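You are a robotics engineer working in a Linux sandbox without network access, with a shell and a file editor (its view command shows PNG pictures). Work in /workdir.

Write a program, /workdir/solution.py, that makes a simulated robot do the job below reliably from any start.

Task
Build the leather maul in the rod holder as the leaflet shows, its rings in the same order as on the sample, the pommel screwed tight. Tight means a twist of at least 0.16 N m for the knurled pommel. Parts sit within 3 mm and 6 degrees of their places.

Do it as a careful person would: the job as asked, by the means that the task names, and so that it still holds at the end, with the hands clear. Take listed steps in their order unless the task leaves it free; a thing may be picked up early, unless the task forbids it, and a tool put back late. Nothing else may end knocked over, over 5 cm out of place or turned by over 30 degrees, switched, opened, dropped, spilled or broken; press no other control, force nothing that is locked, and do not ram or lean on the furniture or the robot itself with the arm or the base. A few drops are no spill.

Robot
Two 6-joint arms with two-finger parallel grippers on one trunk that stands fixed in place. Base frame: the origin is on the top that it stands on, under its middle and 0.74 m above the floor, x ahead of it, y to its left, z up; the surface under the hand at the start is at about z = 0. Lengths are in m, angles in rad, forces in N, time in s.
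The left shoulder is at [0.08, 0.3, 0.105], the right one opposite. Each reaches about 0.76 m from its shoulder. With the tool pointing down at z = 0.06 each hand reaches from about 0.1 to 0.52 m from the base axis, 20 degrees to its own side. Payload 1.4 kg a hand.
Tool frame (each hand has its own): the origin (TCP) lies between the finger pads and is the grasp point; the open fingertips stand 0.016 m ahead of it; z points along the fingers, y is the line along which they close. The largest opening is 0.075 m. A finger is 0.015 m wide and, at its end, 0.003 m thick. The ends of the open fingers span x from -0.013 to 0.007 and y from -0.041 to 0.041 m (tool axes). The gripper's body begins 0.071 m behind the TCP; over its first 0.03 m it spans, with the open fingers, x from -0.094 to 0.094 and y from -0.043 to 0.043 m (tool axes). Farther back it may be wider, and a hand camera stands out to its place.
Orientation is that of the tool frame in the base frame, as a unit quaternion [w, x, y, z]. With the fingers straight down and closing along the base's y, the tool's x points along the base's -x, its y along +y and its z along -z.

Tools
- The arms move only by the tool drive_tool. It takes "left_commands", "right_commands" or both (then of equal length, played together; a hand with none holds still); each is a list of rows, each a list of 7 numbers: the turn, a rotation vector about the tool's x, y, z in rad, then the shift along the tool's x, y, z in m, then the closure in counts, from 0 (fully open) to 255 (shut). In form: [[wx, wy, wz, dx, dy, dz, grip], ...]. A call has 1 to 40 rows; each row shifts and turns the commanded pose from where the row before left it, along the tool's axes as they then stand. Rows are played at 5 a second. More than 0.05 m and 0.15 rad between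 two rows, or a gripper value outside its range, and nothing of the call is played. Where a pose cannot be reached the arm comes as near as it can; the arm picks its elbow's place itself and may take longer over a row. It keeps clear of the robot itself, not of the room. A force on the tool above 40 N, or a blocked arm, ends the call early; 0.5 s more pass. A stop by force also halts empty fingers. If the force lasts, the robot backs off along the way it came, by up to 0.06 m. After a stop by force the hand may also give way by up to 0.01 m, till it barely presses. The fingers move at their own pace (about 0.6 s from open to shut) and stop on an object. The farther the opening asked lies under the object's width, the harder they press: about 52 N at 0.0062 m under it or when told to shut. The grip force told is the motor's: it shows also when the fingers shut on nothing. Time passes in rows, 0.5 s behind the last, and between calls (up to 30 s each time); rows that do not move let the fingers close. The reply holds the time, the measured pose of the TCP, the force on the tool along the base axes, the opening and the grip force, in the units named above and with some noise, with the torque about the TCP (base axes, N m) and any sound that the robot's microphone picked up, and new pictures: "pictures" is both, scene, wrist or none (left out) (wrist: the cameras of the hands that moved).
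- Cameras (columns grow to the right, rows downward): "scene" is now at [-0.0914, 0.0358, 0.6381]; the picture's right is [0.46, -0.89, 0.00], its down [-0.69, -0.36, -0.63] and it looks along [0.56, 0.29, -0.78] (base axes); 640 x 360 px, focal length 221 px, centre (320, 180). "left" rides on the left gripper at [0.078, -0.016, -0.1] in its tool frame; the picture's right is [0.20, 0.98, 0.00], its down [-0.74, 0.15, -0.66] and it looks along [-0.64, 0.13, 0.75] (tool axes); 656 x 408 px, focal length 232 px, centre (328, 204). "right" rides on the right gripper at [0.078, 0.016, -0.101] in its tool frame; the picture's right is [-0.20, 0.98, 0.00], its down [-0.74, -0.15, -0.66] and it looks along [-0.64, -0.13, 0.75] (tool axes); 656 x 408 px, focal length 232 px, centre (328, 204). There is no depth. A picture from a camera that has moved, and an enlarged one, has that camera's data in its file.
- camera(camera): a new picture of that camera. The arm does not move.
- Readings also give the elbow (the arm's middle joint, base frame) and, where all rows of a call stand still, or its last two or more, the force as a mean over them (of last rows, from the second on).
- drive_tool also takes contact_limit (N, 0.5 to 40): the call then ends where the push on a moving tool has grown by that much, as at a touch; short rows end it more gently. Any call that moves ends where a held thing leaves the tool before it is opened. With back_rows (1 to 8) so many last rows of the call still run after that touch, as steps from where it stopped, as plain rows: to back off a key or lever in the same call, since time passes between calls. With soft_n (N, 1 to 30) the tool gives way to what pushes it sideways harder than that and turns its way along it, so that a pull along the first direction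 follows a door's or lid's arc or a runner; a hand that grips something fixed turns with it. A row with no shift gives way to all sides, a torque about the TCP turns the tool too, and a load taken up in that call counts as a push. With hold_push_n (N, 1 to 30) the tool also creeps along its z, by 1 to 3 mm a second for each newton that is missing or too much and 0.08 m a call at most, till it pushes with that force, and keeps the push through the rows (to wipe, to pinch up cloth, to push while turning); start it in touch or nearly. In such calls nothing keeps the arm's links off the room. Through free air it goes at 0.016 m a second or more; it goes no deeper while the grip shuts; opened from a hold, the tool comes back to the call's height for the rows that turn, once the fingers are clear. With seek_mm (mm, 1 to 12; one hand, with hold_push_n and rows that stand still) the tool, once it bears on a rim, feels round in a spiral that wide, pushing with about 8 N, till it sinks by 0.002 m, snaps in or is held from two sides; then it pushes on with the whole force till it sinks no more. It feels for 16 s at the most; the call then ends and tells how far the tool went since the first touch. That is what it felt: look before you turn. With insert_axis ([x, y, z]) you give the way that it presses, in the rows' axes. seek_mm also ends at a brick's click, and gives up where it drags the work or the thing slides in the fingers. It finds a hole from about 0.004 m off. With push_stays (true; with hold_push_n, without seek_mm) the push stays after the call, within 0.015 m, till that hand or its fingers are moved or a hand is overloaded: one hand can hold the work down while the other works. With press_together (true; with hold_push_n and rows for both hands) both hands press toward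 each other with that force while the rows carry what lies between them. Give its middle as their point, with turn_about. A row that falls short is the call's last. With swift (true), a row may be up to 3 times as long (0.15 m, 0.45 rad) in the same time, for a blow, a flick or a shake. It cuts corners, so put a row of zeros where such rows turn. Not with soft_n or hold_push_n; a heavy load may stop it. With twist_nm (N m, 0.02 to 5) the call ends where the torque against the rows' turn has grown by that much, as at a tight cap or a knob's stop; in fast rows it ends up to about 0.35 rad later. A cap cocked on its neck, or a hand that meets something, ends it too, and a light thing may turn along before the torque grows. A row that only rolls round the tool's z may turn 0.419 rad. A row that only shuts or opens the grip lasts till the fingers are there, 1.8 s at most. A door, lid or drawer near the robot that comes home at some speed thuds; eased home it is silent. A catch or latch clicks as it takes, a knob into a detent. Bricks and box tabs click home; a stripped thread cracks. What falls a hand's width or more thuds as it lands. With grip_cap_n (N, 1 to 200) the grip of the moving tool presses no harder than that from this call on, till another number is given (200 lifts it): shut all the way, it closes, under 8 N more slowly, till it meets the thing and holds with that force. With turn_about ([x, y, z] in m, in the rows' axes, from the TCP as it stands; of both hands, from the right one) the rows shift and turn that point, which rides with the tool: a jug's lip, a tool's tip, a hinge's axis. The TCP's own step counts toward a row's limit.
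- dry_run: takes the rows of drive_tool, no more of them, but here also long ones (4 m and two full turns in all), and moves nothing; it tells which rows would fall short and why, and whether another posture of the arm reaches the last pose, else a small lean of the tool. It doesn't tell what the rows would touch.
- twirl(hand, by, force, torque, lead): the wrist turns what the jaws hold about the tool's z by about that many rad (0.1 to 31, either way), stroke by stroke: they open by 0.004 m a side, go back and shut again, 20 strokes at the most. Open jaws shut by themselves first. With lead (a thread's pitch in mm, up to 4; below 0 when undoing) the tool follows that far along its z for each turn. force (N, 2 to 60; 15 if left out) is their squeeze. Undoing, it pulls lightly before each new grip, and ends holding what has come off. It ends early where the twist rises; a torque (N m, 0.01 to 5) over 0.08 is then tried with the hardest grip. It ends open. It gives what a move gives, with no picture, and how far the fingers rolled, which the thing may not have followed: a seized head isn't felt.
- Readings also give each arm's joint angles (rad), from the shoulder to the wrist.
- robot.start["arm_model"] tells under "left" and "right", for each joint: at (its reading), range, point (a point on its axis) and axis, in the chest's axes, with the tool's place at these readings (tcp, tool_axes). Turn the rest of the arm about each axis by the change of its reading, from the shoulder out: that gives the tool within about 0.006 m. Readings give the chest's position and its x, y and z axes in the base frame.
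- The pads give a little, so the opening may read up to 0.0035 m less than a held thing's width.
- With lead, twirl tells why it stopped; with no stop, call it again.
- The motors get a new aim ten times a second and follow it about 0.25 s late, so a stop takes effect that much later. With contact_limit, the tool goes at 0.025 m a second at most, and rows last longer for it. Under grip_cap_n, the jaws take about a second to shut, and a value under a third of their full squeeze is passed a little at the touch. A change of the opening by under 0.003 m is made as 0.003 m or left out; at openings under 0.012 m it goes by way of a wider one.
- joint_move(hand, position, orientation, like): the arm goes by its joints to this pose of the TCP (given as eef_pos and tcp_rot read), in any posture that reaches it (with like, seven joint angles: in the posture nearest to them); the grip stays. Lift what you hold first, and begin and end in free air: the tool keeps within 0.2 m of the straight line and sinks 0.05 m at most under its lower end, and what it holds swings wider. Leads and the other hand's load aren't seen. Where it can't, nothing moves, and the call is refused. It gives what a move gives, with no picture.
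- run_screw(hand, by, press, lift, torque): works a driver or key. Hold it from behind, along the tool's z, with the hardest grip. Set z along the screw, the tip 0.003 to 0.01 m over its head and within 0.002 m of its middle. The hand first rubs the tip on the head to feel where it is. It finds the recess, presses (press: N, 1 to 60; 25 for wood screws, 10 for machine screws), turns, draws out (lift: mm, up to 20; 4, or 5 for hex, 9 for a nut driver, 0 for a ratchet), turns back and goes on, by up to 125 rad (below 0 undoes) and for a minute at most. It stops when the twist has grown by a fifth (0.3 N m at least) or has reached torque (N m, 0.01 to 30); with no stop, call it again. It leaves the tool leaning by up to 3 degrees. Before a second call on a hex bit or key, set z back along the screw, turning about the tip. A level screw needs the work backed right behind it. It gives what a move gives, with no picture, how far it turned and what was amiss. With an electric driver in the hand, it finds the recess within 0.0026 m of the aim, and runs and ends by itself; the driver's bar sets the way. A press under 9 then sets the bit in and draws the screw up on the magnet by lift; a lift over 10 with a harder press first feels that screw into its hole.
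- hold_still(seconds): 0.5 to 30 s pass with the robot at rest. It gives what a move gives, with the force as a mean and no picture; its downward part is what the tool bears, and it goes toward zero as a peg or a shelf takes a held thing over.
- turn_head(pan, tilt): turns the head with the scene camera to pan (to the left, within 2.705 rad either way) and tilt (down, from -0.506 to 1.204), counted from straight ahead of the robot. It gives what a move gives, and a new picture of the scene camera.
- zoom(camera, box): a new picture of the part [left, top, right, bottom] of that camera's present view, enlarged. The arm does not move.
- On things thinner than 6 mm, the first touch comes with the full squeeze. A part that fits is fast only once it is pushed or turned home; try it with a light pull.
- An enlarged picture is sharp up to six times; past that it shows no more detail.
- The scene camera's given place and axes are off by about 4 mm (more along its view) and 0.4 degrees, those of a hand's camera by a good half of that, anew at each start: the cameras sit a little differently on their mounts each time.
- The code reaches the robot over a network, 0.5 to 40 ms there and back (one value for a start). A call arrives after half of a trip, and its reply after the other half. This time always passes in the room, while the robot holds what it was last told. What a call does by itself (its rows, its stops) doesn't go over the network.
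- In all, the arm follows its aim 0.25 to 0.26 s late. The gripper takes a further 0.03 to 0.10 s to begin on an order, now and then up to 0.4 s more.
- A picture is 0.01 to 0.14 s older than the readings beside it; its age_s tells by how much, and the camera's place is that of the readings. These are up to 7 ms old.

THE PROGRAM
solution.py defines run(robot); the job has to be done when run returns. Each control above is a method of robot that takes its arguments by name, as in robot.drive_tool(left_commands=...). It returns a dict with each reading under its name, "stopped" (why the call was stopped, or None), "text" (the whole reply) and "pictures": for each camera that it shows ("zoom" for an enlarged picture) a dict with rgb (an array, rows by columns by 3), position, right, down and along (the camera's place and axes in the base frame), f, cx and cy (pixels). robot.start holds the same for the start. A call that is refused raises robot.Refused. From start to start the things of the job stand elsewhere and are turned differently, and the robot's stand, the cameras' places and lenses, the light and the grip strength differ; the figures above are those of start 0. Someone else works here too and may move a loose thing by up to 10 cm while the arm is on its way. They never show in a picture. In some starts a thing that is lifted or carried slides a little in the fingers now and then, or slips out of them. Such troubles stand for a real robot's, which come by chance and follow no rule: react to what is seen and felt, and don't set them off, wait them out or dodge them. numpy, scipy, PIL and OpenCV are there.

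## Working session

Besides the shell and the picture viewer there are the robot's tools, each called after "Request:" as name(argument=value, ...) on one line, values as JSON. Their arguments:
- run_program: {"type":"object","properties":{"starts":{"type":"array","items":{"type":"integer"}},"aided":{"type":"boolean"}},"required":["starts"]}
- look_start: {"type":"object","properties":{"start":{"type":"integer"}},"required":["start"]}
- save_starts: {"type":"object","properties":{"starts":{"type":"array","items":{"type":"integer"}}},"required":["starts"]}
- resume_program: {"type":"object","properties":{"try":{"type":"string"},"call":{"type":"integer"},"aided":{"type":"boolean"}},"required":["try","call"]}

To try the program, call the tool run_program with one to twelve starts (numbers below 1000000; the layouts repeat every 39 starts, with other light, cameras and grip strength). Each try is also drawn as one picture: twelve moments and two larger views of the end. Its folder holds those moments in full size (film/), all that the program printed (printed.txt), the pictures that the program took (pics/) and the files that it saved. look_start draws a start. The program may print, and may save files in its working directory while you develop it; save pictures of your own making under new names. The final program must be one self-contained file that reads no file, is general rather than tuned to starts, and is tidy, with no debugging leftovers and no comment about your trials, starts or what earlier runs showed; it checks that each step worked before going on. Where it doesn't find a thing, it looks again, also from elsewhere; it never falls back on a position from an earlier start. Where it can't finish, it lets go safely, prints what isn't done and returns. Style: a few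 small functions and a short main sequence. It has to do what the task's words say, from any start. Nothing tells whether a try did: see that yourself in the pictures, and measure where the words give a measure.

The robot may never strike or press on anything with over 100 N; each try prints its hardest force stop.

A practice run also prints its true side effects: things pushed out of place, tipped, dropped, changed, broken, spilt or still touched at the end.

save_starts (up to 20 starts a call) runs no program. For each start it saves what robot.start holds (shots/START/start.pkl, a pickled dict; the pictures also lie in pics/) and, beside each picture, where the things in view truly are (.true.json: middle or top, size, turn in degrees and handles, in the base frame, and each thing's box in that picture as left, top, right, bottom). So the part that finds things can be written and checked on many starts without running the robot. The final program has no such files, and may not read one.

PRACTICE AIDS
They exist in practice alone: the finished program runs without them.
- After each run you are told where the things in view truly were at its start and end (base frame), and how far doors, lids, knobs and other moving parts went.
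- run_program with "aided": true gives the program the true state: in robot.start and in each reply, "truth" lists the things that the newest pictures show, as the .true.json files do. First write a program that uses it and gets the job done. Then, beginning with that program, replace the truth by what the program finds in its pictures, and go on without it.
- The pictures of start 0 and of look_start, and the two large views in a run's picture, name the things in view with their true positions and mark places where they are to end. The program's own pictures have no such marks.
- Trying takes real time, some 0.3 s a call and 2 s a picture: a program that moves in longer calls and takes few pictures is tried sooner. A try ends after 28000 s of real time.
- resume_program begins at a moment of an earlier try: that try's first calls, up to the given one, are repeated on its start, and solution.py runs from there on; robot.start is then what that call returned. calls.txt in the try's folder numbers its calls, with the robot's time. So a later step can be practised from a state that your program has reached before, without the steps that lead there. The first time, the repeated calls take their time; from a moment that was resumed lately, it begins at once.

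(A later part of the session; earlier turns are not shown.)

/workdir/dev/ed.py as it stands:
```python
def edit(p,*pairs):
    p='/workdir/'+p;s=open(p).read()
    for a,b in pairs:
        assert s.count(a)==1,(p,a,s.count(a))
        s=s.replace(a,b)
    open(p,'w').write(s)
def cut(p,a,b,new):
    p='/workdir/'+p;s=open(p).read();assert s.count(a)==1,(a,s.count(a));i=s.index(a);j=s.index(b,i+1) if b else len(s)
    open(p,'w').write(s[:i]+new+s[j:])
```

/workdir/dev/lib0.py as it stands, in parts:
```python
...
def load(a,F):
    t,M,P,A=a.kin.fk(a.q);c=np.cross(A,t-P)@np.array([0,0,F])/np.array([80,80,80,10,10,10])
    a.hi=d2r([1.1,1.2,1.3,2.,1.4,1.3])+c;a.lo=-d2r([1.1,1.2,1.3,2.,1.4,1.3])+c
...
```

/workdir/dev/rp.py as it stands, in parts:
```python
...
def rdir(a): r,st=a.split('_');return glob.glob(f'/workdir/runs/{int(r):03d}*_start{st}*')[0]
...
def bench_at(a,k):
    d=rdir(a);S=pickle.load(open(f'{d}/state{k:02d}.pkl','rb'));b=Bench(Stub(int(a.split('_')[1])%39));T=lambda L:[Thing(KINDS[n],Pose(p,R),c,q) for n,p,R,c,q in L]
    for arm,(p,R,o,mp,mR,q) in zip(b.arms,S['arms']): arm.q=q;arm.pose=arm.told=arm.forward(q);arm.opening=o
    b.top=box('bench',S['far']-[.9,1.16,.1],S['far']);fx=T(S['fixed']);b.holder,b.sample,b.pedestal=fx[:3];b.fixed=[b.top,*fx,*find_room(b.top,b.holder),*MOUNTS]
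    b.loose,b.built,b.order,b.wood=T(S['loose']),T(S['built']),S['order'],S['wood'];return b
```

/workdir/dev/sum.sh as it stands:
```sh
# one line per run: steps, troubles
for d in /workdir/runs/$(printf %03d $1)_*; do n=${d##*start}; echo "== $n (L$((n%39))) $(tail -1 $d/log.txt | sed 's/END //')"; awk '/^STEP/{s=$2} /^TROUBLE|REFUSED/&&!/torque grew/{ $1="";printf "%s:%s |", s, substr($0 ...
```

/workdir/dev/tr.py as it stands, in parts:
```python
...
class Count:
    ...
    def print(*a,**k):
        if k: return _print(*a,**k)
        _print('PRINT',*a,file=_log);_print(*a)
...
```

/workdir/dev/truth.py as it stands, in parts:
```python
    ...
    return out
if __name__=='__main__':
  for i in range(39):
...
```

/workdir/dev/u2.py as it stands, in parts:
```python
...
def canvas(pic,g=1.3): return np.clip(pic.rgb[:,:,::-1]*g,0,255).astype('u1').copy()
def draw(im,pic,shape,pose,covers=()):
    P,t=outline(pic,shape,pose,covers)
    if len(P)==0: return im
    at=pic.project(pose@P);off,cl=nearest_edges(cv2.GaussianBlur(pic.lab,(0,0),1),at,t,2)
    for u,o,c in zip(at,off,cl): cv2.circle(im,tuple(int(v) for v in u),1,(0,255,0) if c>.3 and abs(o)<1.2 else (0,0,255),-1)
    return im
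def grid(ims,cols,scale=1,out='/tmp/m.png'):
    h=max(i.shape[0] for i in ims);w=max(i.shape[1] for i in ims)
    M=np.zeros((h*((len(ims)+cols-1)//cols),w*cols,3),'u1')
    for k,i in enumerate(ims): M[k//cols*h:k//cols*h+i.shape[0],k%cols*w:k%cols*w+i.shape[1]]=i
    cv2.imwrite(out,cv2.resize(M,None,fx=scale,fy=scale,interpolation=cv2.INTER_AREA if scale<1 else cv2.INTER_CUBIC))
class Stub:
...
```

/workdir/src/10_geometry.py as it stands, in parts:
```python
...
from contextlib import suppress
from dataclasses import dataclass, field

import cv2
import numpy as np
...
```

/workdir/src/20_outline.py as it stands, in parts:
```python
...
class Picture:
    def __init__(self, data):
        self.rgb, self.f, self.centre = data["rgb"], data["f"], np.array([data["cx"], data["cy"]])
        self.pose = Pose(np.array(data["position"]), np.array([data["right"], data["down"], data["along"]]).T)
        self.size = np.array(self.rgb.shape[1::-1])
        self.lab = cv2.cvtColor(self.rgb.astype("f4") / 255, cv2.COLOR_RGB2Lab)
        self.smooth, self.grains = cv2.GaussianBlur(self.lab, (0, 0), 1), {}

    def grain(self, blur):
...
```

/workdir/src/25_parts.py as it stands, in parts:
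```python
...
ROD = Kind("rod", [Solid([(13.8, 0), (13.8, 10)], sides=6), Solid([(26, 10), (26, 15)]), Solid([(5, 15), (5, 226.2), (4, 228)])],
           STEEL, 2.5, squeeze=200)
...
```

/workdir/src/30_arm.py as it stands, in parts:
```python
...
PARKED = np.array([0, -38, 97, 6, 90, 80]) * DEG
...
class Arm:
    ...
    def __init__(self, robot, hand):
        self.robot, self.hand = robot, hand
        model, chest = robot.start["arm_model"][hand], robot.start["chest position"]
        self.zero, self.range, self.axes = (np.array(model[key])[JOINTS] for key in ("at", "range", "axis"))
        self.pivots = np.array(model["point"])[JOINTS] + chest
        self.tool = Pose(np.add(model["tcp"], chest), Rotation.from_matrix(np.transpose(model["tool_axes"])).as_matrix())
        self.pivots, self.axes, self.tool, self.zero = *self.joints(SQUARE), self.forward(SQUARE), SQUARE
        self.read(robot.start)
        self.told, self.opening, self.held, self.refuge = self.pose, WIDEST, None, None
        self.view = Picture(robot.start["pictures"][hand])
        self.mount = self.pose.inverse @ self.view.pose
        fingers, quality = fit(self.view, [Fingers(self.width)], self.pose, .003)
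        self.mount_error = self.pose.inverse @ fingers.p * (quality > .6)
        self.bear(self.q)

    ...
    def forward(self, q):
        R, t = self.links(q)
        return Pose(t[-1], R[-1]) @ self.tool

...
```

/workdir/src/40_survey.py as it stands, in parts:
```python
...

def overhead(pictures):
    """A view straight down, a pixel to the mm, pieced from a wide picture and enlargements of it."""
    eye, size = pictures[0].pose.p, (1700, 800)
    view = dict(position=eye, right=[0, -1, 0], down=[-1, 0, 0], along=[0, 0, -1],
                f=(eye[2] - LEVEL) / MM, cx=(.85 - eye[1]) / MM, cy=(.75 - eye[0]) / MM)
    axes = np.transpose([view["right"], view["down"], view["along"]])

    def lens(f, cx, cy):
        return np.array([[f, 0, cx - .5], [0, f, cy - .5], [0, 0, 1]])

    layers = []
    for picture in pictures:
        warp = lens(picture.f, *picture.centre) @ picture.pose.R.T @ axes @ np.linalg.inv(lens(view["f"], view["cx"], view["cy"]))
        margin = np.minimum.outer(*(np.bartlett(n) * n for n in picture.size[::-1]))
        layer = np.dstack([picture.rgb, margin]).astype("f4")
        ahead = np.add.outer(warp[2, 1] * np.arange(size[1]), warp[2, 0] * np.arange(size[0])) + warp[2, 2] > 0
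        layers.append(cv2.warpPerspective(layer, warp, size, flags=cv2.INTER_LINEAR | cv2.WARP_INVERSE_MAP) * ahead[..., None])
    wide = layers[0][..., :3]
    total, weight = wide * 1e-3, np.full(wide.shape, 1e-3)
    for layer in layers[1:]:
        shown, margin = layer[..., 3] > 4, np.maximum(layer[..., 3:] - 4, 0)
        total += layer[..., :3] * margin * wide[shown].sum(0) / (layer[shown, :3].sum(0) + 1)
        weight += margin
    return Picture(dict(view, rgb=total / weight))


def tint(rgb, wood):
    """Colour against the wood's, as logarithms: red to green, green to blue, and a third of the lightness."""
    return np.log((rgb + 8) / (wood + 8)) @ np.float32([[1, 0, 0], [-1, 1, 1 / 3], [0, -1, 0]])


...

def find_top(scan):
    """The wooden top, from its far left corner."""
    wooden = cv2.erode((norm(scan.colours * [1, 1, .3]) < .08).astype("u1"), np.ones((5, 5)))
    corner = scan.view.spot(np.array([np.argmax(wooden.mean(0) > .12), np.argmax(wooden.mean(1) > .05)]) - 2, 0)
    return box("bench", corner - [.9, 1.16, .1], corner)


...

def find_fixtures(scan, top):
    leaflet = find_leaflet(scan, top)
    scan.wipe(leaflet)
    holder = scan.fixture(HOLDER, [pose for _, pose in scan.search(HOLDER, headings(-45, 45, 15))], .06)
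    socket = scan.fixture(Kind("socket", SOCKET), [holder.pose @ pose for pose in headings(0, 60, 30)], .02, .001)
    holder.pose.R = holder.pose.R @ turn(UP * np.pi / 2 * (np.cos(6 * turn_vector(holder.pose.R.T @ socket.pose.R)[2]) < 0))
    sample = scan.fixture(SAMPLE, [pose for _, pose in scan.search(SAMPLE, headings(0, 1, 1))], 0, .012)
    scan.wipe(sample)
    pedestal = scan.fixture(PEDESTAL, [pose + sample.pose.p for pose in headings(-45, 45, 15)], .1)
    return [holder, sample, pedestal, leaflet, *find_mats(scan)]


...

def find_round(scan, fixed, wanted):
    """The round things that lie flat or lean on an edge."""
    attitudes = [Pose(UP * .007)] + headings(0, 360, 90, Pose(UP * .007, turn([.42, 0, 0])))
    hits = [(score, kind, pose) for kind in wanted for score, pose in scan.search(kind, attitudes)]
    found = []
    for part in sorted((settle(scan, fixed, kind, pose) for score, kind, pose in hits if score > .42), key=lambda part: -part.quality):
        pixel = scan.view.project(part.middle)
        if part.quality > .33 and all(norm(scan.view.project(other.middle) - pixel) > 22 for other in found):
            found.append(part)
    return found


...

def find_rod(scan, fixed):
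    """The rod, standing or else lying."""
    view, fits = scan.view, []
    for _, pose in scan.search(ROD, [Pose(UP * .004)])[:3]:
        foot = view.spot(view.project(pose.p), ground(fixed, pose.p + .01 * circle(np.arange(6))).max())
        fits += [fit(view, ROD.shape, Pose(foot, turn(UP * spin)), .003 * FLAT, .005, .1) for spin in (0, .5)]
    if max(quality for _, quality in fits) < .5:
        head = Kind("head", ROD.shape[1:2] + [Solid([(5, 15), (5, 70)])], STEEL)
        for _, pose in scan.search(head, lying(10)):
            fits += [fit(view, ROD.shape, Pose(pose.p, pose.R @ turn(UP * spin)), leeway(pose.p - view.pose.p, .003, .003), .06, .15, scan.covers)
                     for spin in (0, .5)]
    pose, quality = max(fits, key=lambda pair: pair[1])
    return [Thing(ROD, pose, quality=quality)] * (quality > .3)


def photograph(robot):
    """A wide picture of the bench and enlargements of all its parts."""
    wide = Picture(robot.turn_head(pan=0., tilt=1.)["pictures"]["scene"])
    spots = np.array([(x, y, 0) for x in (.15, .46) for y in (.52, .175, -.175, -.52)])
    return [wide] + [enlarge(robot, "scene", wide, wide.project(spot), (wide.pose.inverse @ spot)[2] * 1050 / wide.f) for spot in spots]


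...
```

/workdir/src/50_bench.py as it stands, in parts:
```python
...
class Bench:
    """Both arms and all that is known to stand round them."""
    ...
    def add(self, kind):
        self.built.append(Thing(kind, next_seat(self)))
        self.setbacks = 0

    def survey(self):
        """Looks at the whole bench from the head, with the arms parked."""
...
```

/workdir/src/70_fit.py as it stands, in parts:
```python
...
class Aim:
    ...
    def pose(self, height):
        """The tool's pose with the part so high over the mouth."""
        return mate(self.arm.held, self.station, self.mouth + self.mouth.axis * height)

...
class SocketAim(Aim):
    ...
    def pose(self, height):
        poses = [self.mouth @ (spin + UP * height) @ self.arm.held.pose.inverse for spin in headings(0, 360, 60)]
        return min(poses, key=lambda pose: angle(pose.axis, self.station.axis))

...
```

Request:
run_program(starts=[159,160,161,162,166,170,172,174,182,187,191,192])

```text
start 159: the program did not end by itself; ended at 21 s after 14 calls; force stops 0; side effects: none; picture: runs/039_start159/film.png
truly, at the start (base frame, m): rod holder middle [0.31, 0.107, 0.016], turned -90.0 degrees; maul rod middle [0.563, 0.344, 0.018], turned 70.0 degrees; rawhide disc middle [0.273, 0.397, 0.017], turned -166.0 degrees; rawhide disc middle [0.432, 0.566, 0.008], turned -136.0 degrees; rawhide disc middle [0.418, -0.005, 0.017], turned -20.0 degrees; rawhide disc middle [0.321, 0.564, 0.008], turned 133.0 degrees; rawhide disc middle [0.329, 0.297, 0.017], turned -90.0 degrees; brass collar middle [0.547, 0.564, 0.005], turned -162.0 degrees; leather ring middle [0.306, -0.169, 0.014], turned -102.0 degrees; leather ring middle [0.249, -0.312, 0.005],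 turned -57.0 degrees; leather ring middle [0.414, -0.184, 0.014], turned 20.0 degrees; leather ring middle [0.506, -0.223, 0.005], turned -120.0 degrees; leather ring middle [0.122, 0.109, 0.005], turned 93.0 degrees; leather ring middle [0.317, -0.097, 0.014], turned 108.0 degrees; leather ring middle [0.294, 0.006, 0.012], turned 6.0 degrees; leather ring middle [0.256, -0.247, 0.014], turned -43.0 degrees
truly, at the end (base frame, m): rod holder middle [0.31, 0.107, 0.016], turned -90.0 degrees; maul rod middle [0.563, 0.344, 0.018], turned 70.0 degrees; rawhide disc middle [0.273, 0.397, 0.017], turned -166.0 degrees; rawhide disc middle [0.432, 0.566, 0.008], turned -136.0 degrees; rawhide disc middle [0.418, -0.005, 0.017], turned -20.0 degrees; rawhide disc middle [0.321, 0.564, 0.008], turned 133.0 degrees; rawhide disc middle [0.329, 0.297, 0.017], turned -90.0 degrees; brass collar middle [0.547, 0.564, 0.005], turned -162.0 degrees; leather ring middle [0.306, -0.169, 0.014], turned -102.0 degrees; leather ring middle [0.249, -0.312, 0.005], turned -57.0 degrees; leather ring middle [0.414, -0.184, 0.014], turned 20.0 degrees; leather ring middle [0.506, -0.223, 0.005], turned -120.0 degrees; leather ring middle [0.122, 0.109, 0.005], turned 93.0 degrees; leather ring middle [0.317, -0.097, 0.014], turned 108.0 degrees; leather ring middle [0.294, 0.006, 0.012], turned 6.0 degrees; leather ring middle [0.256, -0.247, 0.014], turned -43.0 degrees

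start 160: the program ran to its end; ended at 102 s after 88 calls; force stops 0; side effects: none; picture: runs/039_start160/film.png
truly, at the start (base frame, m): rod holder middle [0.31, 0.157, 0.016], turned -90.0 degrees; maul rod middle [0.45, 0.535, 0.114], turned -118.0 degrees; rawhide disc middle [0.118, 0.422, 0.008], turned 148.0 degrees; rawhide disc middle [0.254, 0.302, 0.017], turned -90.0 degrees; rawhide disc middle [0.39, 0.674, 0.008], turned -56.0 degrees; rawhide disc middle [0.329, 0.347, 0.017], turned -90.0 degrees; brass collar middle [0.46, 0.449, 0.009], turned 60.0 degrees; leather ring middle [0.451, 0.031, 0.014], turned -2.0 degrees; leather ring middle [0.452, -0.068, 0.014], turned 75.0 degrees; leather ring middle [0.409, 0.107, 0.005], turned -102.0 degrees; leather ring middle [0.245, -0.104, 0.014], turned -7.0 degrees; leather ring middle [0.202, 0.086, 0.005], turned 172.0 degrees; leather ring middle [0.493, -0.153, 0.005], turned 138.0 degrees; leather ring middle [0.41, -0.265, 0.005], turned 54.0 degrees; leather ring middle [0.107, -0.026, 0.005], turned -17.0 degrees; leather ring middle [0.304, -0.121, 0.014], turned 149.0 degrees
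truly, at the end (base frame, m): rod holder middle [0.31, 0.157, 0.016], turned -90.0 degrees; maul rod middle [0.31, 0.157, 0.135], turned -151.0 degrees; rawhide disc middle [0.118, 0.422, 0.008], turned 148.0 degrees; rawhide disc middle [0.213, 0.392, 0.015], turned -20.0 degrees; rawhide disc middle [0.254, 0.302, 0.017], turned -90.0 degrees; rawhide disc middle [0.39, 0.674, 0.008], turned -56.0 degrees; rawhide disc middle [0.329, 0.347, 0.017], turned -90.0 degrees; brass collar middle [0.46, 0.449, 0.009], turned 60.0 degrees; leather ring middle [0.451, 0.031, 0.014], turned -2.0 degrees; leather ring middle [0.452, -0.068, 0.014], turned 75.0 degrees; leather ring middle [0.409, 0.107, 0.005], turned -102.0 degrees; leather ring middle [0.245, -0.104, 0.014], turned -7.0 degrees; leather ring middle [0.202, 0.086, 0.005], turned 172.0 degrees; leather ring middle [0.493, -0.153, 0.005], turned 138.0 degrees; leather ring middle [0.41, -0.265, 0.005], turned 54.0 degrees; leather ring middle [0.107, -0.026, 0.005], turned -17.0 degrees
The maul is built and its pommel is tight.

start 161: the program ran to its end; ended at 162 s after 106 calls; force stops 0; side effects: none; picture: runs/039_start161/film.png
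truly, at the start (base frame, m): rod holder middle [0.26, 0.207, 0.016], turned -90.0 degrees; maul rod middle [0.258, 0.532, 0.123], turned 156.0 degrees; rawhide disc middle [0.174, 0.64, 0.008], turned -51.0 degrees; rawhide disc middle [0.134, 0.494, 0.008], turned -56.0 degrees; rawhide disc middle [0.204, 0.352, 0.017], turned -90.0 degrees; rawhide disc middle [0.412, 0.478, 0.013], turned 144.0 degrees; rawhide disc middle [0.279, 0.397, 0.017], turned -90.0 degrees; brass collar middle [0.379, 0.624, 0.005], turned -128.0 degrees; leather ring middle [0.092, 0.048, 0.005], turned 19.0 degrees; leather ring middle [0.319, -0.041, 0.014], turned 85.0 degrees; leather ring middle [0.242, -0.211, 0.005], turned 93.0 degrees; leather ring middle [0.371, 0.144, 0.005], turned 135.0 degrees; leather ring middle [0.151, -0.103, 0.005], turned -142.0 degrees; leather ring middle [0.102, 0.128, 0.005], turned 147.0 degrees; leather ring middle [0.219, 0.107, 0.012], turned -19.0 degrees; leather ring middle [0.111, -0.033, 0.005], turned 85.0 degrees
truly, at the end (base frame, m): rod holder middle [0.26, 0.207, 0.016], turned -90.0 degrees; maul rod middle [0.26, 0.207, 0.135], turned 90.0 degrees; rawhide disc middle [0.174, 0.64, 0.008], turned -51.0 degrees; rawhide disc middle [0.134, 0.494, 0.008], turned -56.0 degrees; rawhide disc middle [0.204, 0.352, 0.017], turned -90.0 degrees; rawhide disc middle [0.412, 0.478, 0.013], turned 144.0 degrees; rawhide disc middle [0.279, 0.397, 0.017], turned -90.0 degrees; brass collar middle [0.379, 0.624, 0.005], turned -128.0 degrees; leather ring middle [0.092, 0.048, 0.005], turned 19.0 degrees; leather ring middle [0.319, -0.041, 0.014], turned 85.0 degrees; leather ring middle [0.242, -0.211, 0.005], turned 93.0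 degrees; leather ring middle [0.371, 0.144, 0.005], turned 135.0 degrees; leather ring middle [0.151, -0.103, 0.005], turned -142.0 degrees; leather ring middle [0.102, 0.128, 0.005], turned 147.0 degrees; leather ring middle [0.219, 0.108, 0.012], turned -19.0 degrees; leather ring middle [0.111, -0.033, 0.005], turned 85.0 degrees
The maul is built and its pommel is tight.

start 162: the program ran to its end; ended at 101 s after 80 calls; force stops 0; side effects: none; picture: runs/039_start162/film.png
truly, at the start (base frame, m): rod holder middle [0.31, 0.157, 0.016], turned -90.0 degrees; maul rod middle [0.418, 0.552, 0.114], turned -75.0 degrees; rawhide disc middle [0.13, 0.499, 0.008], turned 25.0 degrees; rawhide disc middle [0.254, 0.302, 0.017], turned -90.0 degrees; rawhide disc middle [0.329, 0.513, 0.017], turned -13.0 degrees; rawhide disc middle [0.329, 0.347, 0.017], turned -90.0 degrees; brass collar middle [0.469, 0.433, 0.005], turned -6.0 degrees; leather ring middle [0.444, -0.027, 0.013], turned -61.0 degrees; leather ring middle [0.448, 0.06, 0.01], turned 16.0 degrees; leather ring middle [0.22, -0.251, 0.005], turned -74.0 degrees; leather ring middle [0.149, 0.095, 0.005], turned -108.0 degrees; leather ring middle [0.119, -0.016, 0.005], turned -96.0 degrees; leather ring middle [0.329, -0.126, 0.014], turned 45.0 degrees; leather ring middle [0.194, -0.12, 0.005], turned -155.0 degrees; leather ring middle [0.468, -0.158, 0.005], turned 92.0 degrees; leather ring middle [0.299, -0.251, 0.005], turned -84.0 degrees
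truly, at the end (base frame, m): rod holder middle [0.31, 0.157, 0.016], turned -90.0 degrees; maul rod middle [0.31, 0.157, 0.135], turned -150.0 degrees; rawhide disc middle [0.13, 0.499, 0.008], turned 25.0 degrees; rawhide disc middle [0.142, 0.377, 0.008], turned 107.0 degrees; rawhide disc middle [0.254, 0.302, 0.017], turned -90.0 degrees; rawhide disc middle [0.329, 0.513, 0.017], turned -13.0 degrees; rawhide disc middle [0.329, 0.347, 0.017], turned -90.0 degrees; brass collar middle [0.469, 0.433, 0.005], turned -6.0 degrees; leather ring middle [0.444, -0.027, 0.013], turned -61.0 degrees; leather ring middle [0.448, 0.06, 0.01], turned 16.0 degrees; leather ring middle [0.22, -0.251, 0.005], turned -74.0 degrees; leather ring middle [0.149, 0.095, 0.005], turned -108.0 degrees; leather ring middle [0.119, -0.016, 0.005], turned -96.0 degrees; leather ring middle [0.329, -0.126, 0.014], turned 45.0 degrees; leather ring middle [0.194, -0.12, 0.005], turned -155.0 degrees; leather ring middle [0.468, -0.158, 0.005], turned 92.0 degrees
The maul is built and its pommel is tight.

start 166: the program ran to its end; ended at 98 s after 57 calls; force stops 0; side effects: none; picture: runs/039_start166/film.png
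truly, at the start (base frame, m): rod holder middle [0.31, 0.157, 0.016], turned -90.0 degrees; maul rod middle [0.455, 0.302, 0.016], turned 176.0 degrees; rawhide disc middle [0.311, 0.602, 0.008], turned -86.0 degrees; rawhide disc middle [0.254, 0.302, 0.017], turned -90.0 degrees; rawhide disc middle [0.329, 0.437, 0.017], turned -90.0 degrees; rawhide disc middle [0.329, 0.347, 0.017], turned -90.0 degrees; brass collar middle [0.444, 0.622, 0.005], turned 17.0 degrees; leather ring middle [0.283, -0.085, 0.014], turned -114.0 degrees; leather ring middle [0.423, 0.045, 0.014], turned -2.0 degrees; leather ring middle [0.138, 0.129, 0.005], turned 99.0 degrees; leather ring middle [0.368, -0.063, 0.014], turned -45.0 degrees; leather ring middle [0.363, -0.236, 0.005], turned -46.0 degrees; leather ring middle [0.168, 0.026, 0.005], turned 129.0 degrees; leather ring middle [0.5, -0.172, 0.005], turned -41.0 degrees; leather ring middle [0.402, 0.091, 0.005], turned -180.0 degrees; leather ring middle [0.248, -0.183, 0.014], turned -16.0 degrees
truly, at the end (base frame, m): rod holder middle [0.31, 0.157, 0.016], turned -90.0 degrees; maul rod middle [0.31, 0.157, 0.135], turned -150.0 degrees; rawhide disc middle [0.311, 0.602, 0.008], turned -86.0 degrees; rawhide disc middle [0.168, 0.392, 0.008], turned 25.0 degrees; rawhide disc middle [0.254, 0.302, 0.017], turned -90.0 degrees; rawhide disc middle [0.329, 0.437, 0.017], turned -90.0 degrees; rawhide disc middle [0.329, 0.347, 0.017], turned -90.0 degrees; brass collar middle [0.444, 0.622, 0.005], turned 17.0 degrees; leather ring middle [0.283, -0.085, 0.014], turned -114.0 degrees; leather ring middle [0.423, 0.045, 0.014], turned -2.0 degrees; leather ring middle [0.138, 0.129, 0.005], turned 99.0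 degrees; leather ring middle [0.368, -0.063, 0.014], turned -45.0 degrees; leather ring middle [0.363, -0.236, 0.005], turned -46.0 degrees; leather ring middle [0.168, 0.026, 0.005], turned 129.0 degrees; leather ring middle [0.5, -0.172, 0.005], turned -41.0 degrees; leather ring middle [0.402, 0.091, 0.005], turned -180.0 degrees
The maul is built and its pommel is tight.

start 170: the program ran to its end; ended at 176 s after 118 calls; force stops 0; side effects: none; picture: runs/039_start170/film.png
truly, at the start (base frame, m): rod holder middle [0.31, -0.043, 0.016], turned -90.0 degrees; maul rod middle [0.47, 0.336, 0.114], turned 108.0 degrees; rawhide disc middle [0.361, 0.439, 0.008], turned 44.0 degrees; rawhide disc middle [0.143, 0.158, 0.008], turned 42.0 degrees; rawhide disc middle [0.254, 0.102, 0.017], turned -90.0 degrees; rawhide disc middle [0.333, 0.266, 0.017], turned -94.0 degrees; rawhide disc middle [0.329, 0.147, 0.017], turned -90.0 degrees; brass collar middle [0.435, 0.184, 0.014], turned 147.0 degrees; leather ring middle [0.453, -0.038, 0.005], turned -27.0 degrees; leather ring middle [0.446, -0.184, 0.012], turned 111.0 degrees; leather ring middle [0.435, -0.317, 0.014], turned 122.0 degrees; leather ring middle [0.425, -0.398, 0.014], turned -122.0 degrees; leather ring middle [0.232, -0.139, 0.011], turned 160.0 degrees; leather ring middle [0.155, -0.138, 0.005], turned -73.0 degrees; leather ring middle [0.317, -0.142, 0.012], turned -62.0 degrees; leather ring middle [0.147, -0.305, 0.005], turned 117.0 degrees
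truly, at the end (base frame, m): rod holder middle [0.31, -0.043, 0.016], turned -90.0 degrees; maul rod middle [0.31, -0.043, 0.135], turned -30.0 degrees; rawhide disc middle [0.361, 0.439, 0.008], turned 44.0 degrees; rawhide disc middle [0.143, 0.158, 0.008], turned 42.0 degrees; rawhide disc middle [0.254, 0.102, 0.017], turned -90.0 degrees; rawhide disc middle [0.333, 0.266, 0.017], turned -94.0 degrees; rawhide disc middle [0.329, 0.147, 0.017], turned -90.0 degrees; brass collar middle [0.435, 0.184, 0.014], turned 147.0 degrees; leather ring middle [0.453, -0.038, 0.005], turned -27.0 degrees; leather ring middle [0.446, -0.184, 0.012], turned 111.0 degrees; leather ring middle [0.435, -0.317, 0.014], turned 122.0 degrees; leather ring middle [0.425, -0.398, 0.014], turned -122.0 degrees; leather ring middle [0.232, -0.139, 0.011], turned 160.0 degrees; leather ring middle [0.155, -0.138, 0.005], turned -73.0 degrees; leather ring middle [0.317, -0.142, 0.012], turned -62.0 degrees; leather ring middle [0.147, -0.305, 0.005], turned 117.0 degrees
Setback: the rod holder cannot be made out.
Setback: the right arm has no free way.
The maul is built and its pommel is tight.

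start 172: the program ran to its end; ended at 125 s after 71 calls; force stops 0; side effects: none; picture: runs/039_start172/film.png
truly, at the start (base frame, m): rod holder middle [0.26, 0.207, 0.016], turned -90.0 degrees; maul rod middle [0.315, 0.591, 0.114], turned 79.0 degrees; rawhide disc middle [0.163, 0.468, 0.015], turned 172.0 degrees; rawhide disc middle [0.461, 0.62, 0.008], turned 76.0 degrees; rawhide disc middle [0.204, 0.352, 0.017], turned -90.0 degrees; rawhide disc middle [0.279, 0.487, 0.017], turned -90.0 degrees; rawhide disc middle [0.279, 0.397, 0.017], turned -90.0 degrees; brass collar middle [0.417, 0.453, 0.005], turned 83.0 degrees; leather ring middle [0.373, 0.085, 0.014], turned 9.0 degrees; leather ring middle [0.42, 0.184, 0.005], turned 25.0 degrees; leather ring middle [0.263, -0.21, 0.005], turned -65.0 degrees; leather ring middle [0.284, -0.12, 0.014], turned -55.0 degrees; leather ring middle [0.385, 0.028, 0.014], turned -4.0 degrees; leather ring middle [0.207, 0.07, 0.014], turned -74.0 degrees; leather ring middle [0.433, -0.09, 0.005], turned 88.0 degrees; leather ring middle [0.205, 0.011, 0.014], turned 120.0 degrees
truly, at the end (base frame, m): rod holder middle [0.26, 0.207, 0.016], turned -90.0 degrees; maul rod middle [0.26, 0.207, 0.135], turned -30.0 degrees; rawhide disc middle [0.163, 0.468, 0.015], turned 172.0 degrees; rawhide disc middle [0.461, 0.62, 0.008], turned 76.0 degrees; rawhide disc middle [0.204, 0.352, 0.017], turned -90.0 degrees; rawhide disc middle [0.279, 0.487, 0.017], turned -90.0 degrees; rawhide disc middle [0.279, 0.397, 0.017], turned -90.0 degrees; brass collar middle [0.417, 0.453, 0.005], turned 83.0 degrees; leather ring middle [0.373, 0.085, 0.014], turned 9.0 degrees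; leather ring middle [0.42, 0.184, 0.005], turned 25.0 degrees; leather ring middle [0.263, -0.21, 0.005], turned -65.0 degrees; leather ring middle [0.284, -0.12, 0.014], turned -55.0 degrees; leather ring middle [0.385, 0.028, 0.014], turned -4.0 degrees; leather ring middle [0.207, 0.07, 0.014], turned -74.0 degrees; leather ring middle [0.433, -0.09, 0.005], turned 88.0 degrees; leather ring middle [0.205, 0.011, 0.014], turned 120.0 degrees
The maul is built and its pommel is tight.

start 174: the program did not end by itself; ended at 22 s after 13 calls; force stops 0; side effects: none; picture: runs/039_start174/film.png
truly, at the start (base frame, m): rod holder middle [0.31, 0.157, 0.016], turned -90.0 degrees; maul rod middle [0.406, 0.626, 0.016], turned -8.0 degrees; rawhide disc middle [0.247, 0.504, 0.017], turned -176.0 degrees; rawhide disc middle [0.234, 0.379, 0.017], turned -113.0 degrees; rawhide disc middle [0.254, 0.301, 0.017], turned -90.0 degrees; rawhide disc middle [0.408, 0.374, 0.017], turned 173.0 degrees; rawhide disc middle [0.329, 0.346, 0.017], turned -90.0 degrees; brass collar middle [0.372, 0.655, 0.005], turned 155.0 degrees; leather ring middle [0.434, 0.127, 0.005], turned 47.0 degrees; leather ring middle [0.147, 0.105, 0.005], turned 110.0 degrees; leather ring middle [0.379, 0.041, 0.014], turned -47.0 degrees; leather ring middle [0.34, -0.04, 0.014], turned 96.0 degrees; leather ring middle [0.478, -0.15, 0.005], turned 112.0 degrees; leather ring middle [0.225, -0.187, 0.014], turned -161.0 degrees; leather ring middle [0.095, 0.021, 0.005], turned -6.0 degrees; leather ring middle [0.424, -0.015, 0.014], turned 1.0 degrees
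truly, at the end (base frame, m): rod holder middle [0.31, 0.157, 0.016], turned -90.0 degrees; maul rod middle [0.406, 0.626, 0.016], turned -8.0 degrees; rawhide disc middle [0.247, 0.504, 0.017], turned -176.0 degrees; rawhide disc middle [0.234, 0.379, 0.017], turned -113.0 degrees; rawhide disc middle [0.254, 0.301, 0.017], turned -90.0 degrees; rawhide disc middle [0.408, 0.374, 0.017], turned 173.0 degrees; rawhide disc middle [0.329, 0.346, 0.017], turned -90.0 degrees; brass collar middle [0.372, 0.655, 0.005], turned 155.0 degrees; leather ring middle [0.434, 0.127, 0.005], turned 47.0 degrees; leather ring middle [0.147, 0.105, 0.005], turned 110.0 degrees; leather ring middle [0.379, 0.041, 0.014], turned -47.0 degrees; leather ring middle [0.34, -0.04, 0.014], turned 96.0 degrees; leather ring middle [0.478, -0.15, 0.005], turned 112.0 degrees; leather ring middle [0.225, -0.187, 0.014], turned -161.0 degrees; leather ring middle [0.095, 0.021, 0.005], turned -6.0 degrees; leather ring middle [0.424, -0.015, 0.014], turned 1.0 degrees

start 182: the program did not end by itself; ended at 22 s after 14 calls; force stops 0; side effects: none; picture: runs/039_start182/film.png
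truly, at the start (base frame, m): rod holder middle [0.31, 0.157, 0.016], turned -90.0 degrees; maul rod middle [0.34, 0.626, 0.016], turned 6.0 degrees; rawhide disc middle [0.147, 0.418, 0.008], turned -80.0 degrees; rawhide disc middle [0.454, 0.426, 0.014], turned -127.0 degrees; rawhide disc middle [0.254, 0.301, 0.017], turned -90.0 degrees; rawhide disc middle [0.272, 0.513, 0.017], turned -166.0 degrees; rawhide disc middle [0.329, 0.346, 0.017], turned -90.0 degrees; brass collar middle [0.503, 0.538, 0.005], turned -25.0 degrees; leather ring middle [0.229, -0.059, 0.014], turned 145.0 degrees; leather ring middle [0.389, -0.177, 0.014], turned -98.0 degrees; leather ring middle [0.297, -0.112, 0.014], turned -170.0 degrees; leather ring middle [0.24, 0.046, 0.014], turned 72.0 degrees; leather ring middle [0.39, -0.096, 0.014], turned 135.0 degrees; leather ring middle [0.388, 0.006, 0.014], turned -136.0 degrees; leather ring middle [0.156, -0.009, 0.005], turned -58.0 degrees; leather ring middle [0.329, 0.003, 0.014], turned 4.0 degrees
truly, at the end (base frame, m): rod holder middle [0.31, 0.157, 0.016], turned -90.0 degrees; maul rod middle [0.34, 0.626, 0.016], turned 6.0 degrees; rawhide disc middle [0.147, 0.418, 0.008], turned -80.0 degrees; rawhide disc middle [0.454, 0.426, 0.014], turned -127.0 degrees; rawhide disc middle [0.254, 0.301, 0.017], turned -90.0 degrees; rawhide disc middle [0.272, 0.513, 0.017], turned -166.0 degrees; rawhide disc middle [0.329, 0.346, 0.017], turned -90.0 degrees; brass collar middle [0.503, 0.538, 0.005], turned -25.0 degrees; leather ring middle [0.229, -0.059, 0.014], turned 145.0 degrees; leather ring middle [0.389, -0.177, 0.014], turned -98.0 degrees; leather ring middle [0.297, -0.112, 0.014], turned -170.0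 degrees; leather ring middle [0.24, 0.046, 0.014], turned 72.0 degrees; leather ring middle [0.39, -0.096, 0.014], turned 135.0 degrees; leather ring middle [0.388, 0.006, 0.014], turned -136.0 degrees; leather ring middle [0.156, -0.009, 0.005], turned -58.0 degrees; leather ring middle [0.329, 0.003, 0.014], turned 4.0 degrees

start 187: the program ran to its end; ended at 62 s after 34 calls; force stops 0; side effects: none; picture: runs/039_start187/film.png
truly, at the start (base frame, m): rod holder middle [0.31, 0.207, 0.016], turned -90.0 degrees; maul rod middle [0.573, 0.555, 0.035], turned -79.0 degrees; rawhide disc middle [0.232, 0.512, 0.017], turned -99.0 degrees; rawhide disc middle [0.454, 0.684, 0.008], turned 41.0 degrees; rawhide disc middle [0.254, 0.352, 0.017], turned -90.0 degrees; rawhide disc middle [0.254, 0.432, 0.017], turned -78.0 degrees; rawhide disc middle [0.329, 0.397, 0.017], turned -90.0 degrees; leather ring middle [0.16, -0.006, 0.005], turned -131.0 degrees; leather ring middle [0.164, 0.148, 0.005], turned 4.0 degrees; leather ring middle [0.126, -0.085, 0.005], turned -164.0 degrees; leather ring middle [0.444, 0.085, 0.013], turned -72.0 degrees; leather ring middle [0.334, -0.211, 0.005], turned 107.0 degrees; leather ring middle [0.499, -0.084, 0.005], turned -169.0 degrees; leather ring middle [0.443, -0.033, 0.013], turned -91.0 degrees; leather ring middle [0.165, 0.07, 0.005], turned 78.0 degrees; leather ring middle [0.272, -0.098, 0.014], turned 109.0 degrees
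truly, at the end (base frame, m): rod holder middle [0.31, 0.207, 0.016], turned -90.0 degrees; maul rod middle [0.573, 0.555, 0.035], turned -79.0 degrees; rawhide disc middle [0.232, 0.512, 0.017], turned -99.0 degrees; rawhide disc middle [0.454, 0.684, 0.008], turned 41.0 degrees; rawhide disc middle [0.254, 0.352, 0.017], turned -90.0 degrees; rawhide disc middle [0.254, 0.432, 0.017], turned -78.0 degrees; rawhide disc middle [0.329, 0.397, 0.017], turned -90.0 degrees; leather ring middle [0.16, -0.006, 0.005], turned -131.0 degrees; leather ring middle [0.164, 0.148, 0.005], turned 4.0 degrees; leather ring middle [0.126, -0.085, 0.005], turned -164.0 degrees; leather ring middle [0.444, 0.085, 0.013], turned -72.0 degrees; leather ring middle [0.334, -0.211, 0.005], turned 107.0 degrees; leather ring middle [0.499, -0.084, 0.005], turned -169.0 degrees; leather ring middle [0.443, -0.033, 0.013], turned -91.0 degrees; leather ring middle [0.165, 0.07, 0.005], turned 78.0 degrees; leather ring middle [0.272, -0.098, 0.014], turned 109.0 degrees
Setback: the rod is out of reach.
Setback: the rod is out of reach.
Setback: the rod is out of reach.
Not done: 0 of 19 parts are in place, and the pommel is not tight.

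start 191: the program ran to its end; ended at 320 s after 114 calls; force stops 0; side effects: none; picture: runs/039_start191/film.png
truly, at the start (base frame, m): rod holder middle [0.31, 0.207, 0.016], turned -90.0 degrees; maul rod middle [0.544, 0.421, 0.017], turned 55.0 degrees; rawhide disc middle [0.104, 0.564, 0.008], turned -140.0 degrees; rawhide disc middle [0.254, 0.352, 0.017], turned -90.0 degrees; rawhide disc middle [0.366, 0.697, 0.008], turned 1.0 degrees; rawhide disc middle [0.329, 0.397, 0.017], turned -90.0 degrees; brass collar middle [0.333, 0.494, 0.014], turned -160.0 degrees; leather ring middle [0.506, -0.206, 0.005], turned -148.0 degrees; leather ring middle [0.37, 0.066, 0.014], turned -63.0 degrees; leather ring middle [0.155, 0.097, 0.005], turned -96.0 degrees; leather ring middle [0.38, -0.132, 0.014], turned -144.0 degrees; leather ring middle [0.466, 0.14, 0.005], turned 63.0 degrees; leather ring middle [0.288, -0.214, 0.005], turned -80.0 degrees; leather ring middle [0.145, 0.001, 0.005], turned -68.0 degrees; leather ring middle [0.181, -0.063, 0.005], turned -158.0 degrees; leather ring middle [0.297, -0.047, 0.014], turned 124.0 degrees
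truly, at the end (base frame, m): rod holder middle [0.31, 0.207, 0.016], turned -90.0 degrees; maul rod middle [0.544, 0.421, 0.017], turned 55.0 degrees; rawhide disc middle [0.104, 0.564, 0.008], turned -140.0 degrees; rawhide disc middle [0.254, 0.442, 0.017], turned -90.0 degrees; rawhide disc middle [0.254, 0.352, 0.017], turned -90.0 degrees; rawhide disc middle [0.366, 0.697, 0.008], turned 1.0 degrees; rawhide disc middle [0.329, 0.397, 0.017], turned -90.0 degrees; brass collar middle [0.333, 0.494, 0.014], turned -160.0 degrees; leather ring middle [0.506, -0.206, 0.005], turned -148.0 degrees; leather ring middle [0.37, 0.066, 0.014], turned -63.0 degrees; leather ring middle [0.155, 0.097, 0.005], turned -96.0 degrees; leather ring middle [0.38, -0.132, 0.014], turned -144.0 degrees; leather ring middle [0.466, 0.14, 0.005], turned 63.0 degrees; leather ring middle [0.288, -0.214, 0.005], turned -80.0 degrees; leather ring middle [0.145, 0.001, 0.005], turned -68.0 degrees; leather ring middle [0.181, -0.063, 0.005], turned -158.0 degrees
Setback: the rod is not where it was.
Setback: the rod is not where it was.
Setback: no rod of the right kind is in sight.
Not done: 0 of 19 parts are in place, and the pommel is not tight.

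start 192: the program ran to its end; ended at 245 s after 171 calls; force stops 0; side effects: none; picture: runs/039_start192/film.png
truly, at the start (base frame, m): rod holder middle [0.26, 0.207, 0.016], turned -90.0 degrees; maul rod middle [0.298, 0.675, 0.016], turned -169.0 degrees; rawhide disc middle [0.035, 0.454, 0.008], turned 77.0 degrees; rawhide disc middle [0.158, 0.448, 0.014], turned 111.0 degrees; rawhide disc middle [0.204, 0.351, 0.017], turned -90.0 degrees; rawhide disc middle [0.45, 0.632, 0.008], turned 70.0 degrees; rawhide disc middle [0.279, 0.396, 0.017], turned -90.0 degrees; brass collar middle [0.401, 0.469, 0.01], turned -105.0 degrees; leather ring middle [0.161, -0.202, 0.005], turned -125.0 degrees; leather ring middle [0.364, 0.146, 0.005], turned -66.0 degrees; leather ring middle [0.266, 0.018, 0.014], turned 146.0 degrees; leather ring middle [0.165, 0.076, 0.012], turned 156.0 degrees; leather ring middle [0.429, -0.125, 0.005], turned -56.0 degrees; leather ring middle [0.38, -0.219, 0.005], turned 97.0 degrees; leather ring middle [0.264, -0.151, 0.014], turned -60.0 degrees; leather ring middle [0.132, 0.014, 0.005], turned 164.0 degrees
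truly, at the end (base frame, m): rod holder middle [0.26, 0.207, 0.016], turned -90.0 degrees; maul rod middle [0.26, 0.207, 0.135], turned 90.0 degrees; rawhide disc middle [0.035, 0.454, 0.008], turned 77.0 degrees; rawhide disc middle [0.158, 0.448, 0.014], turned 111.0 degrees; rawhide disc middle [0.204, 0.351, 0.017], turned -90.0 degrees; rawhide disc middle [0.45, 0.632, 0.008], turned 70.0 degrees; rawhide disc middle [0.279, 0.396, 0.017], turned -90.0 degrees; brass collar middle [0.401, 0.469, 0.01], turned -105.0 degrees; leather ring middle [0.161, -0.202, 0.005], turned -125.0 degrees; leather ring middle [0.364, 0.146, 0.005], turned -66.0 degrees; leather ring middle [0.266, 0.018, 0.014], turned 146.0 degrees; leather ring middle [0.165, 0.076, 0.012], turned 156.0 degrees; leather ring middle [0.429, -0.125, 0.005], turned -56.0 degrees; leather ring middle [0.38, -0.219, 0.005], turned 97.0 degrees; leather ring middle [0.264, -0.151, 0.014], turned -60.0 degrees; leather ring middle [0.132, 0.014, 0.005], turned 164.0 degrees
Setback: the right arm has no free way.
The maul is built and its pommel is tight.
```

```bash
cd /workdir; sh dev/sum.sh 39; for s in 159 174 182; do tail -3 runs/039_start$s/printed.txt; ls runs/039_start$s | tr '\n' ' '; tail -3 runs/039_start$s/log.txt | cut -c1-700;  done
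```

```text
== 159 (L3)    fit #14 s ring_order sample q0.71 d [1.29 0.99 0.  ] tilt 0.0
== 160 (L4) #88 sim 98 real 300
RESULT looked disc 1 missing 0 [127. 413. 0.] 0.799359317978857
RESULT isc:llllL lar:l ing:lRllllllll her:l mel:l
== 161 (L5) #106 sim 155 real 370
RESULT isc:lllll lar:l ing:lllllllRll her:l mel:l
== 162 (L6) #80 sim 98 real 301
RESULT looked disc 1 missing 0 [148. 397. 0.] 0.7419625889593172
RESULT isc:llllL lar:l ing:llllllllll her:l mel:l
== 166 (L10) #57 sim 96 real 305
RESULT isc:lllll lar:l ing:llllllllll her:l mel:R
== 170 (L14) #118 sim 173 real 425
0: #29 rod holder ? |0: #37 rod holder ? |0: #59 right arm has no free way |RESULT isc:rrrrl lar:r ing:lrlrlrrrrR her:r mel:r
== 172 (L16) #71 sim 123 real 327
RESULT isc:lllll lar:l ing:llllllllll her:l mel:l
== 174 (L18) 
== 182 (L26)    fit #14 s ring_order sample q0.60 d [-0.25  0.3   0.  ] tilt 0.0
== 187 (L31) #34 sim 60 real 340
0: #14 rod is out of reach |0: #24 rod is out of reach |0: #34 rod is out of reach |
== 191 (L35) #114 sim 320 real 649
0: #16 rod is not where it was |0: #29 rod is not where it was |0: #112 no rod of right kind is in sight |
== 192 (L36) #171 sim 244 real 489
0: #36 right arm has no free way |RESULT looked disc 1 missing 0 [ 21. 475. 7.] 0.73551875
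RESULT isc:lllll lar:l ing:llllllllll her:l mel:l
calls.txt film film.png fits.pkl log.txt pics printed.txt solution.py    fit #14 s ring_order sample q0.71 d [1.29 0.99 0.  ] tilt 0.0
calls.txt film film.png fits.pkl log.txt pics printed.txt solution.py calls.txt film film.png fits.pkl log.txt pics printed.txt solution.py    fit #14 s ring_order sample q0.60 d [-0.25  0.3   0.  ] tilt 0.0
```

```bash
free -m; nproc; cat /sys/fs/cgroup/memory.max /sys/fs/cgroup/memory.events /sys/fs/cgroup/memory.peak 2>/dev/null; cd /workdir; ls -la --time-style=full-iso runs/039_start*/log.txt runs/039_start*/fits.pkl | awk '{print $7,$9}' | cut -c1-8,19- | paste - - | head -30; ls -la --time-style=full-iso runs/039_start159 runs/039_start159/pics | cut -c24-| head -30; grep -h "STEP 0" runs/039*/log.txt | head -20
```

```text
               total        used        free      shared  buff/cache   available
Mem:            3984         339        3649          13         216        3644
Swap:              0           0           0
2
04:01:22 runs/039_start159/fits.pkl	04:01:22 runs/039_start159/log.txt
04:06:00 runs/039_start160/fits.pkl	04:06:34 runs/039_start160/log.txt
04:06:19 runs/039_start161/fits.pkl	04:06:51 runs/039_start161/log.txt
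04:05:37 runs/039_start162/fits.pkl	04:06:11 runs/039_start162/log.txt
04:06:22 runs/039_start166/fits.pkl	04:06:36 runs/039_start166/log.txt
04:08:02 runs/039_start170/fits.pkl	04:08:14 runs/039_start170/log.txt
04:06:20 runs/039_start172/fits.pkl	04:06:36 runs/039_start172/log.txt
04:01:32 runs/039_start174/fits.pkl	04:01:32 runs/039_start174/log.txt
04:01:23 runs/039_start182/fits.pkl	04:01:23 runs/039_start182/log.txt
04:05:41 runs/039_start187/fits.pkl	04:06:23 runs/039_start187/log.txt
04:07:04 runs/039_start191/fits.pkl	04:11:54 runs/039_start191/log.txt
04:09:25 runs/039_start192/fits.pkl	04:09:44 runs/039_start192/log.txt


ent    4096 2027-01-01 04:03:30.605211571 +0000 .
ent    4096 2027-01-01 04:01:30.909206523 +0000 ..
ent     227 1970-01-01 00:00:00.000000000 +0000 calls.txt
ent    4096 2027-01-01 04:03:30.545211569 +0000 film
ent 1084650 1970-01-01 00:00:00.000000000 +0000 film.png
ent    1052 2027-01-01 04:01:22.993206189 +0000 fits.pkl
ent      65 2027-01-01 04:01:22.993206189 +0000 log.txt
ent    4096 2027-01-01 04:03:25.097211339 +0000 pics
ent       0 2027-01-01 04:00:43.553204525 +0000 printed.txt
ent   91806 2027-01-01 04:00:43.234842414 +0000 solution.py



t   4096 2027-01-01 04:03:25.097211339 +0000 .
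t   4096 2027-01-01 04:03:30.605211571 +0000 ..
t    197 1970-01-01 00:00:00.000000000 +0000 000_left.json
t 419596 1970-01-01 00:00:00.000000000 +0000 000_left.png
t    196 1970-01-01 00:00:00.000000000 +0000 000_right.json
t 377338 1970-01-01 00:00:00.000000000 +0000 000_right.png
t    197 1970-01-01 00:00:00.000000000 +0000 000_scene.json
t 389583 1970-01-01 00:00:00.000000000 +0000 000_scene.png
t    194 1970-01-01 00:00:00.000000000 +0000 007_scene.json
t 378788 1970-01-01 00:00:00.000000000 +0000 007_scene.png
t    193 1970-01-01 00:00:00.000000000 +0000 008_zoom.json
t 352351 1970-01-01 00:00:00.000000000 +0000 008_zoom.png
t    195 1970-01-01 00:00:00.000000000 +0000 009_zoom.json
t 355072 1970-01-01 00:00:00.000000000 +0000 009_zoom.png
t    195 1970-01-01 00:00:00.000000000 +0000 010_zoom.json
STEP 0 rod None #14 sim 14 real 198
STEP 0 rod None #14 sim 14 real 166
STEP 0 rod None #14 sim 14 real 202
STEP 0 rod None #14 sim 14 real 224
STEP 0 rod None #14 sim 14 real 214
STEP 0 rod None #59 sim 93 real 319
STEP 0 rod None #69 sim 114 real 359
STEP 0 rod None #14 sim 14 real 206
STEP 0 rod None #14 sim 14 real 216
STEP 0 rod None #24 sim 24 real 279
STEP 0 rod None #34 sim 60 real 337
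STEP 0 rod None #14 sim 14 real 230
STEP 0 rod None #27 sim 60 real 321
STEP 0 rod None #40 sim 109 real 384
STEP 0 rod None #14 sim 14 real 220
STEP 0 rod None #46 sim 107 real 334
```

```bash
cd /workdir/dev; cat > s8.py <<'E'
# real survey on the pictures of a run: python s8.py 39_159
from rp import *
import resource,time,u2
def rss(t): print(t,resource.getrusage(0).ru_maxrss//1024,'MB','%.1fs'%time.process_time(),end=' | ')
class Replay(Stub):
    def __init__(s,a,first=0):
        Stub.__init__(s,int(a.split('_')[1])%39);s.files=[f for f in sorted(glob.glob(rdir(a)+'/pics/*.png')) if not os.path.basename(f).startswith('000')][first:]
    def next(s,name):
        f=s.files.pop(0);p=json.load(open(f[:-4]+'.json'));p['rgb']=cv2.imread(f)[:,:,::-1].copy();return {'pictures':{name:p}}
    def turn_head(s,**k): return s.next('scene')
    def zoom(s,**k): return s.next('zoom')
def replay(a):
    b=Bench(Replay(a))
    for arm in b.arms: arm.q=PARKED.copy();arm.pose=arm.told=arm.forward(arm.q)
    return b
if __name__=='__main__':
    rss('start');b=replay(sys.argv[1]);rss('bench')
    for n in('photograph','overhead','find_top','find_fixtures','ring_order','find_rod','find_round'):
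        def w(*a,f=getattr(u2,n),n=n): r=f(*a);rss(n);return r
        setattr(u2,n,w)
    b.survey();print()
    print([(t.kind.name[-4:],(t.pose.p*1e3).round(),round(t.quality,2)) for t in b.loose if t.kind is ROD],len(b.loose))
E
OMP_NUM_THREADS=1 python s8.py 39_159
```

```text
start 80 MB 0.5s | bench 129 MB 0.8s | photograph 164 MB 0.9s | overhead 489 MB 1.9s | find_top 489 MB 2.2s | find_fixtures 489 MB 7.3s | ring_order 489 MB 7.6s | find_rod 489 MB 15.8s | find_round 489 MB 25.2s | 
[('rod', array([468., 400.,  27.]), np.float64(0.56))] 20
```

```bash
cd /workdir/dev; python - <<'E'
from ed import *
cut('src/40_survey.py','    layers = []\n','def tint(','''    def laid_flat(picture):
        warp = lens(picture.f, *picture.centre) @ picture.pose.R.T @ axes @ np.linalg.inv(lens(view["f"], view["cx"], view["cy"]))
        margin = np.minimum.outer(*(np.bartlett(n) * n for n in picture.size[::-1]))
        layer = cv2.warpPerspective(np.dstack([picture.rgb, margin]).astype("f4"), warp, size, flags=cv2.INTER_LINEAR | cv2.WARP_INVERSE_MAP)
        layer[np.add.outer(warp[2, 1] * np.arange(size[1]), warp[2, 0] * np.arange(size[0])) < -warp[2, 2]] = 0
        return layer[..., :3], np.maximum(layer[..., 3:] - 4, 0)

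    wide, weight = laid_flat(pictures[0])
    total, weight[:] = wide * 1e-3, 1e-3
    for rgb, margin in map(laid_flat, pictures[1:]):
        shown = margin[..., 0] > 0
        total[shown] += rgb[shown] * margin[shown] * wide[shown].sum(0) / (rgb[shown].sum(0) + 1)
        weight += margin
    return Picture(dict(view, rgb=total / weight))


''')
edit('src/20_outline.py',('''        self.size = np.array(self.rgb.shape[1::-1])
        self.lab = cv2.cvtColor(self.rgb.astype("f4") / 255, cv2.COLOR_RGB2Lab)
        self.smooth, self.grains = cv2.GaussianBlur(self.lab, (0, 0), 1), {}
''','''        self.size, self.grains = np.array(self.rgb.shape[1::-1]), {}

    @cached_property
    def lab(self):
        return cv2.cvtColor(self.rgb.astype("f4") / 255, cv2.COLOR_RGB2Lab)

    @cached_property
    def smooth(self):
        return cv2.GaussianBlur(self.lab, (0, 0), 1)
'''))
edit('src/10_geometry.py',("from dataclasses import dataclass, field\n","from dataclasses import dataclass, field\nfrom functools import cached_property\n"))
E
OMP_NUM_THREADS=1 python s8.py 39_159
cat > s9.py <<'E'
from s8 import *
ims=[]
for a in sys.argv[1:]:
    r=Replay(a);v=overhead(photograph(r));im=canvas(v)
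    try:
        b=bench_at(a,0);rod=[t for t in b.loose if t.kind is ROD][0];draw(im,v,ROD.shape,rod.pose);print(a,rod.pose.p,rod.pose.axis,rod.quality)
    except Exception as e: print(a,repr(e))
    ims.append(im[:420,30:630])
grid(ims,2,1.05)
E
python s9.py 39_159 39_187 39_191 39_182
```

```text
start 80 MB 0.4s | bench 126 MB 0.7s | photograph 128 MB 0.8s | overhead 234 MB 1.6s | find_top 302 MB 2.0s | find_fixtures 349 MB 8.1s | ring_order 349 MB 8.4s | find_rod 349 MB 18.0s | find_round 349 MB 28.8s | 
[('rod', array([468., 400.,  27.]), np.float64(0.56))] 20
39_159 FileNotFoundError(2, 'No such file or directory')
39_187 [ 0.75 -0.02  0.03] [ 0.    1.   -0.02] 0.3587757503051947
39_191 IndexError('list index out of range')
39_182 FileNotFoundError(2, 'No such file or directory')
```

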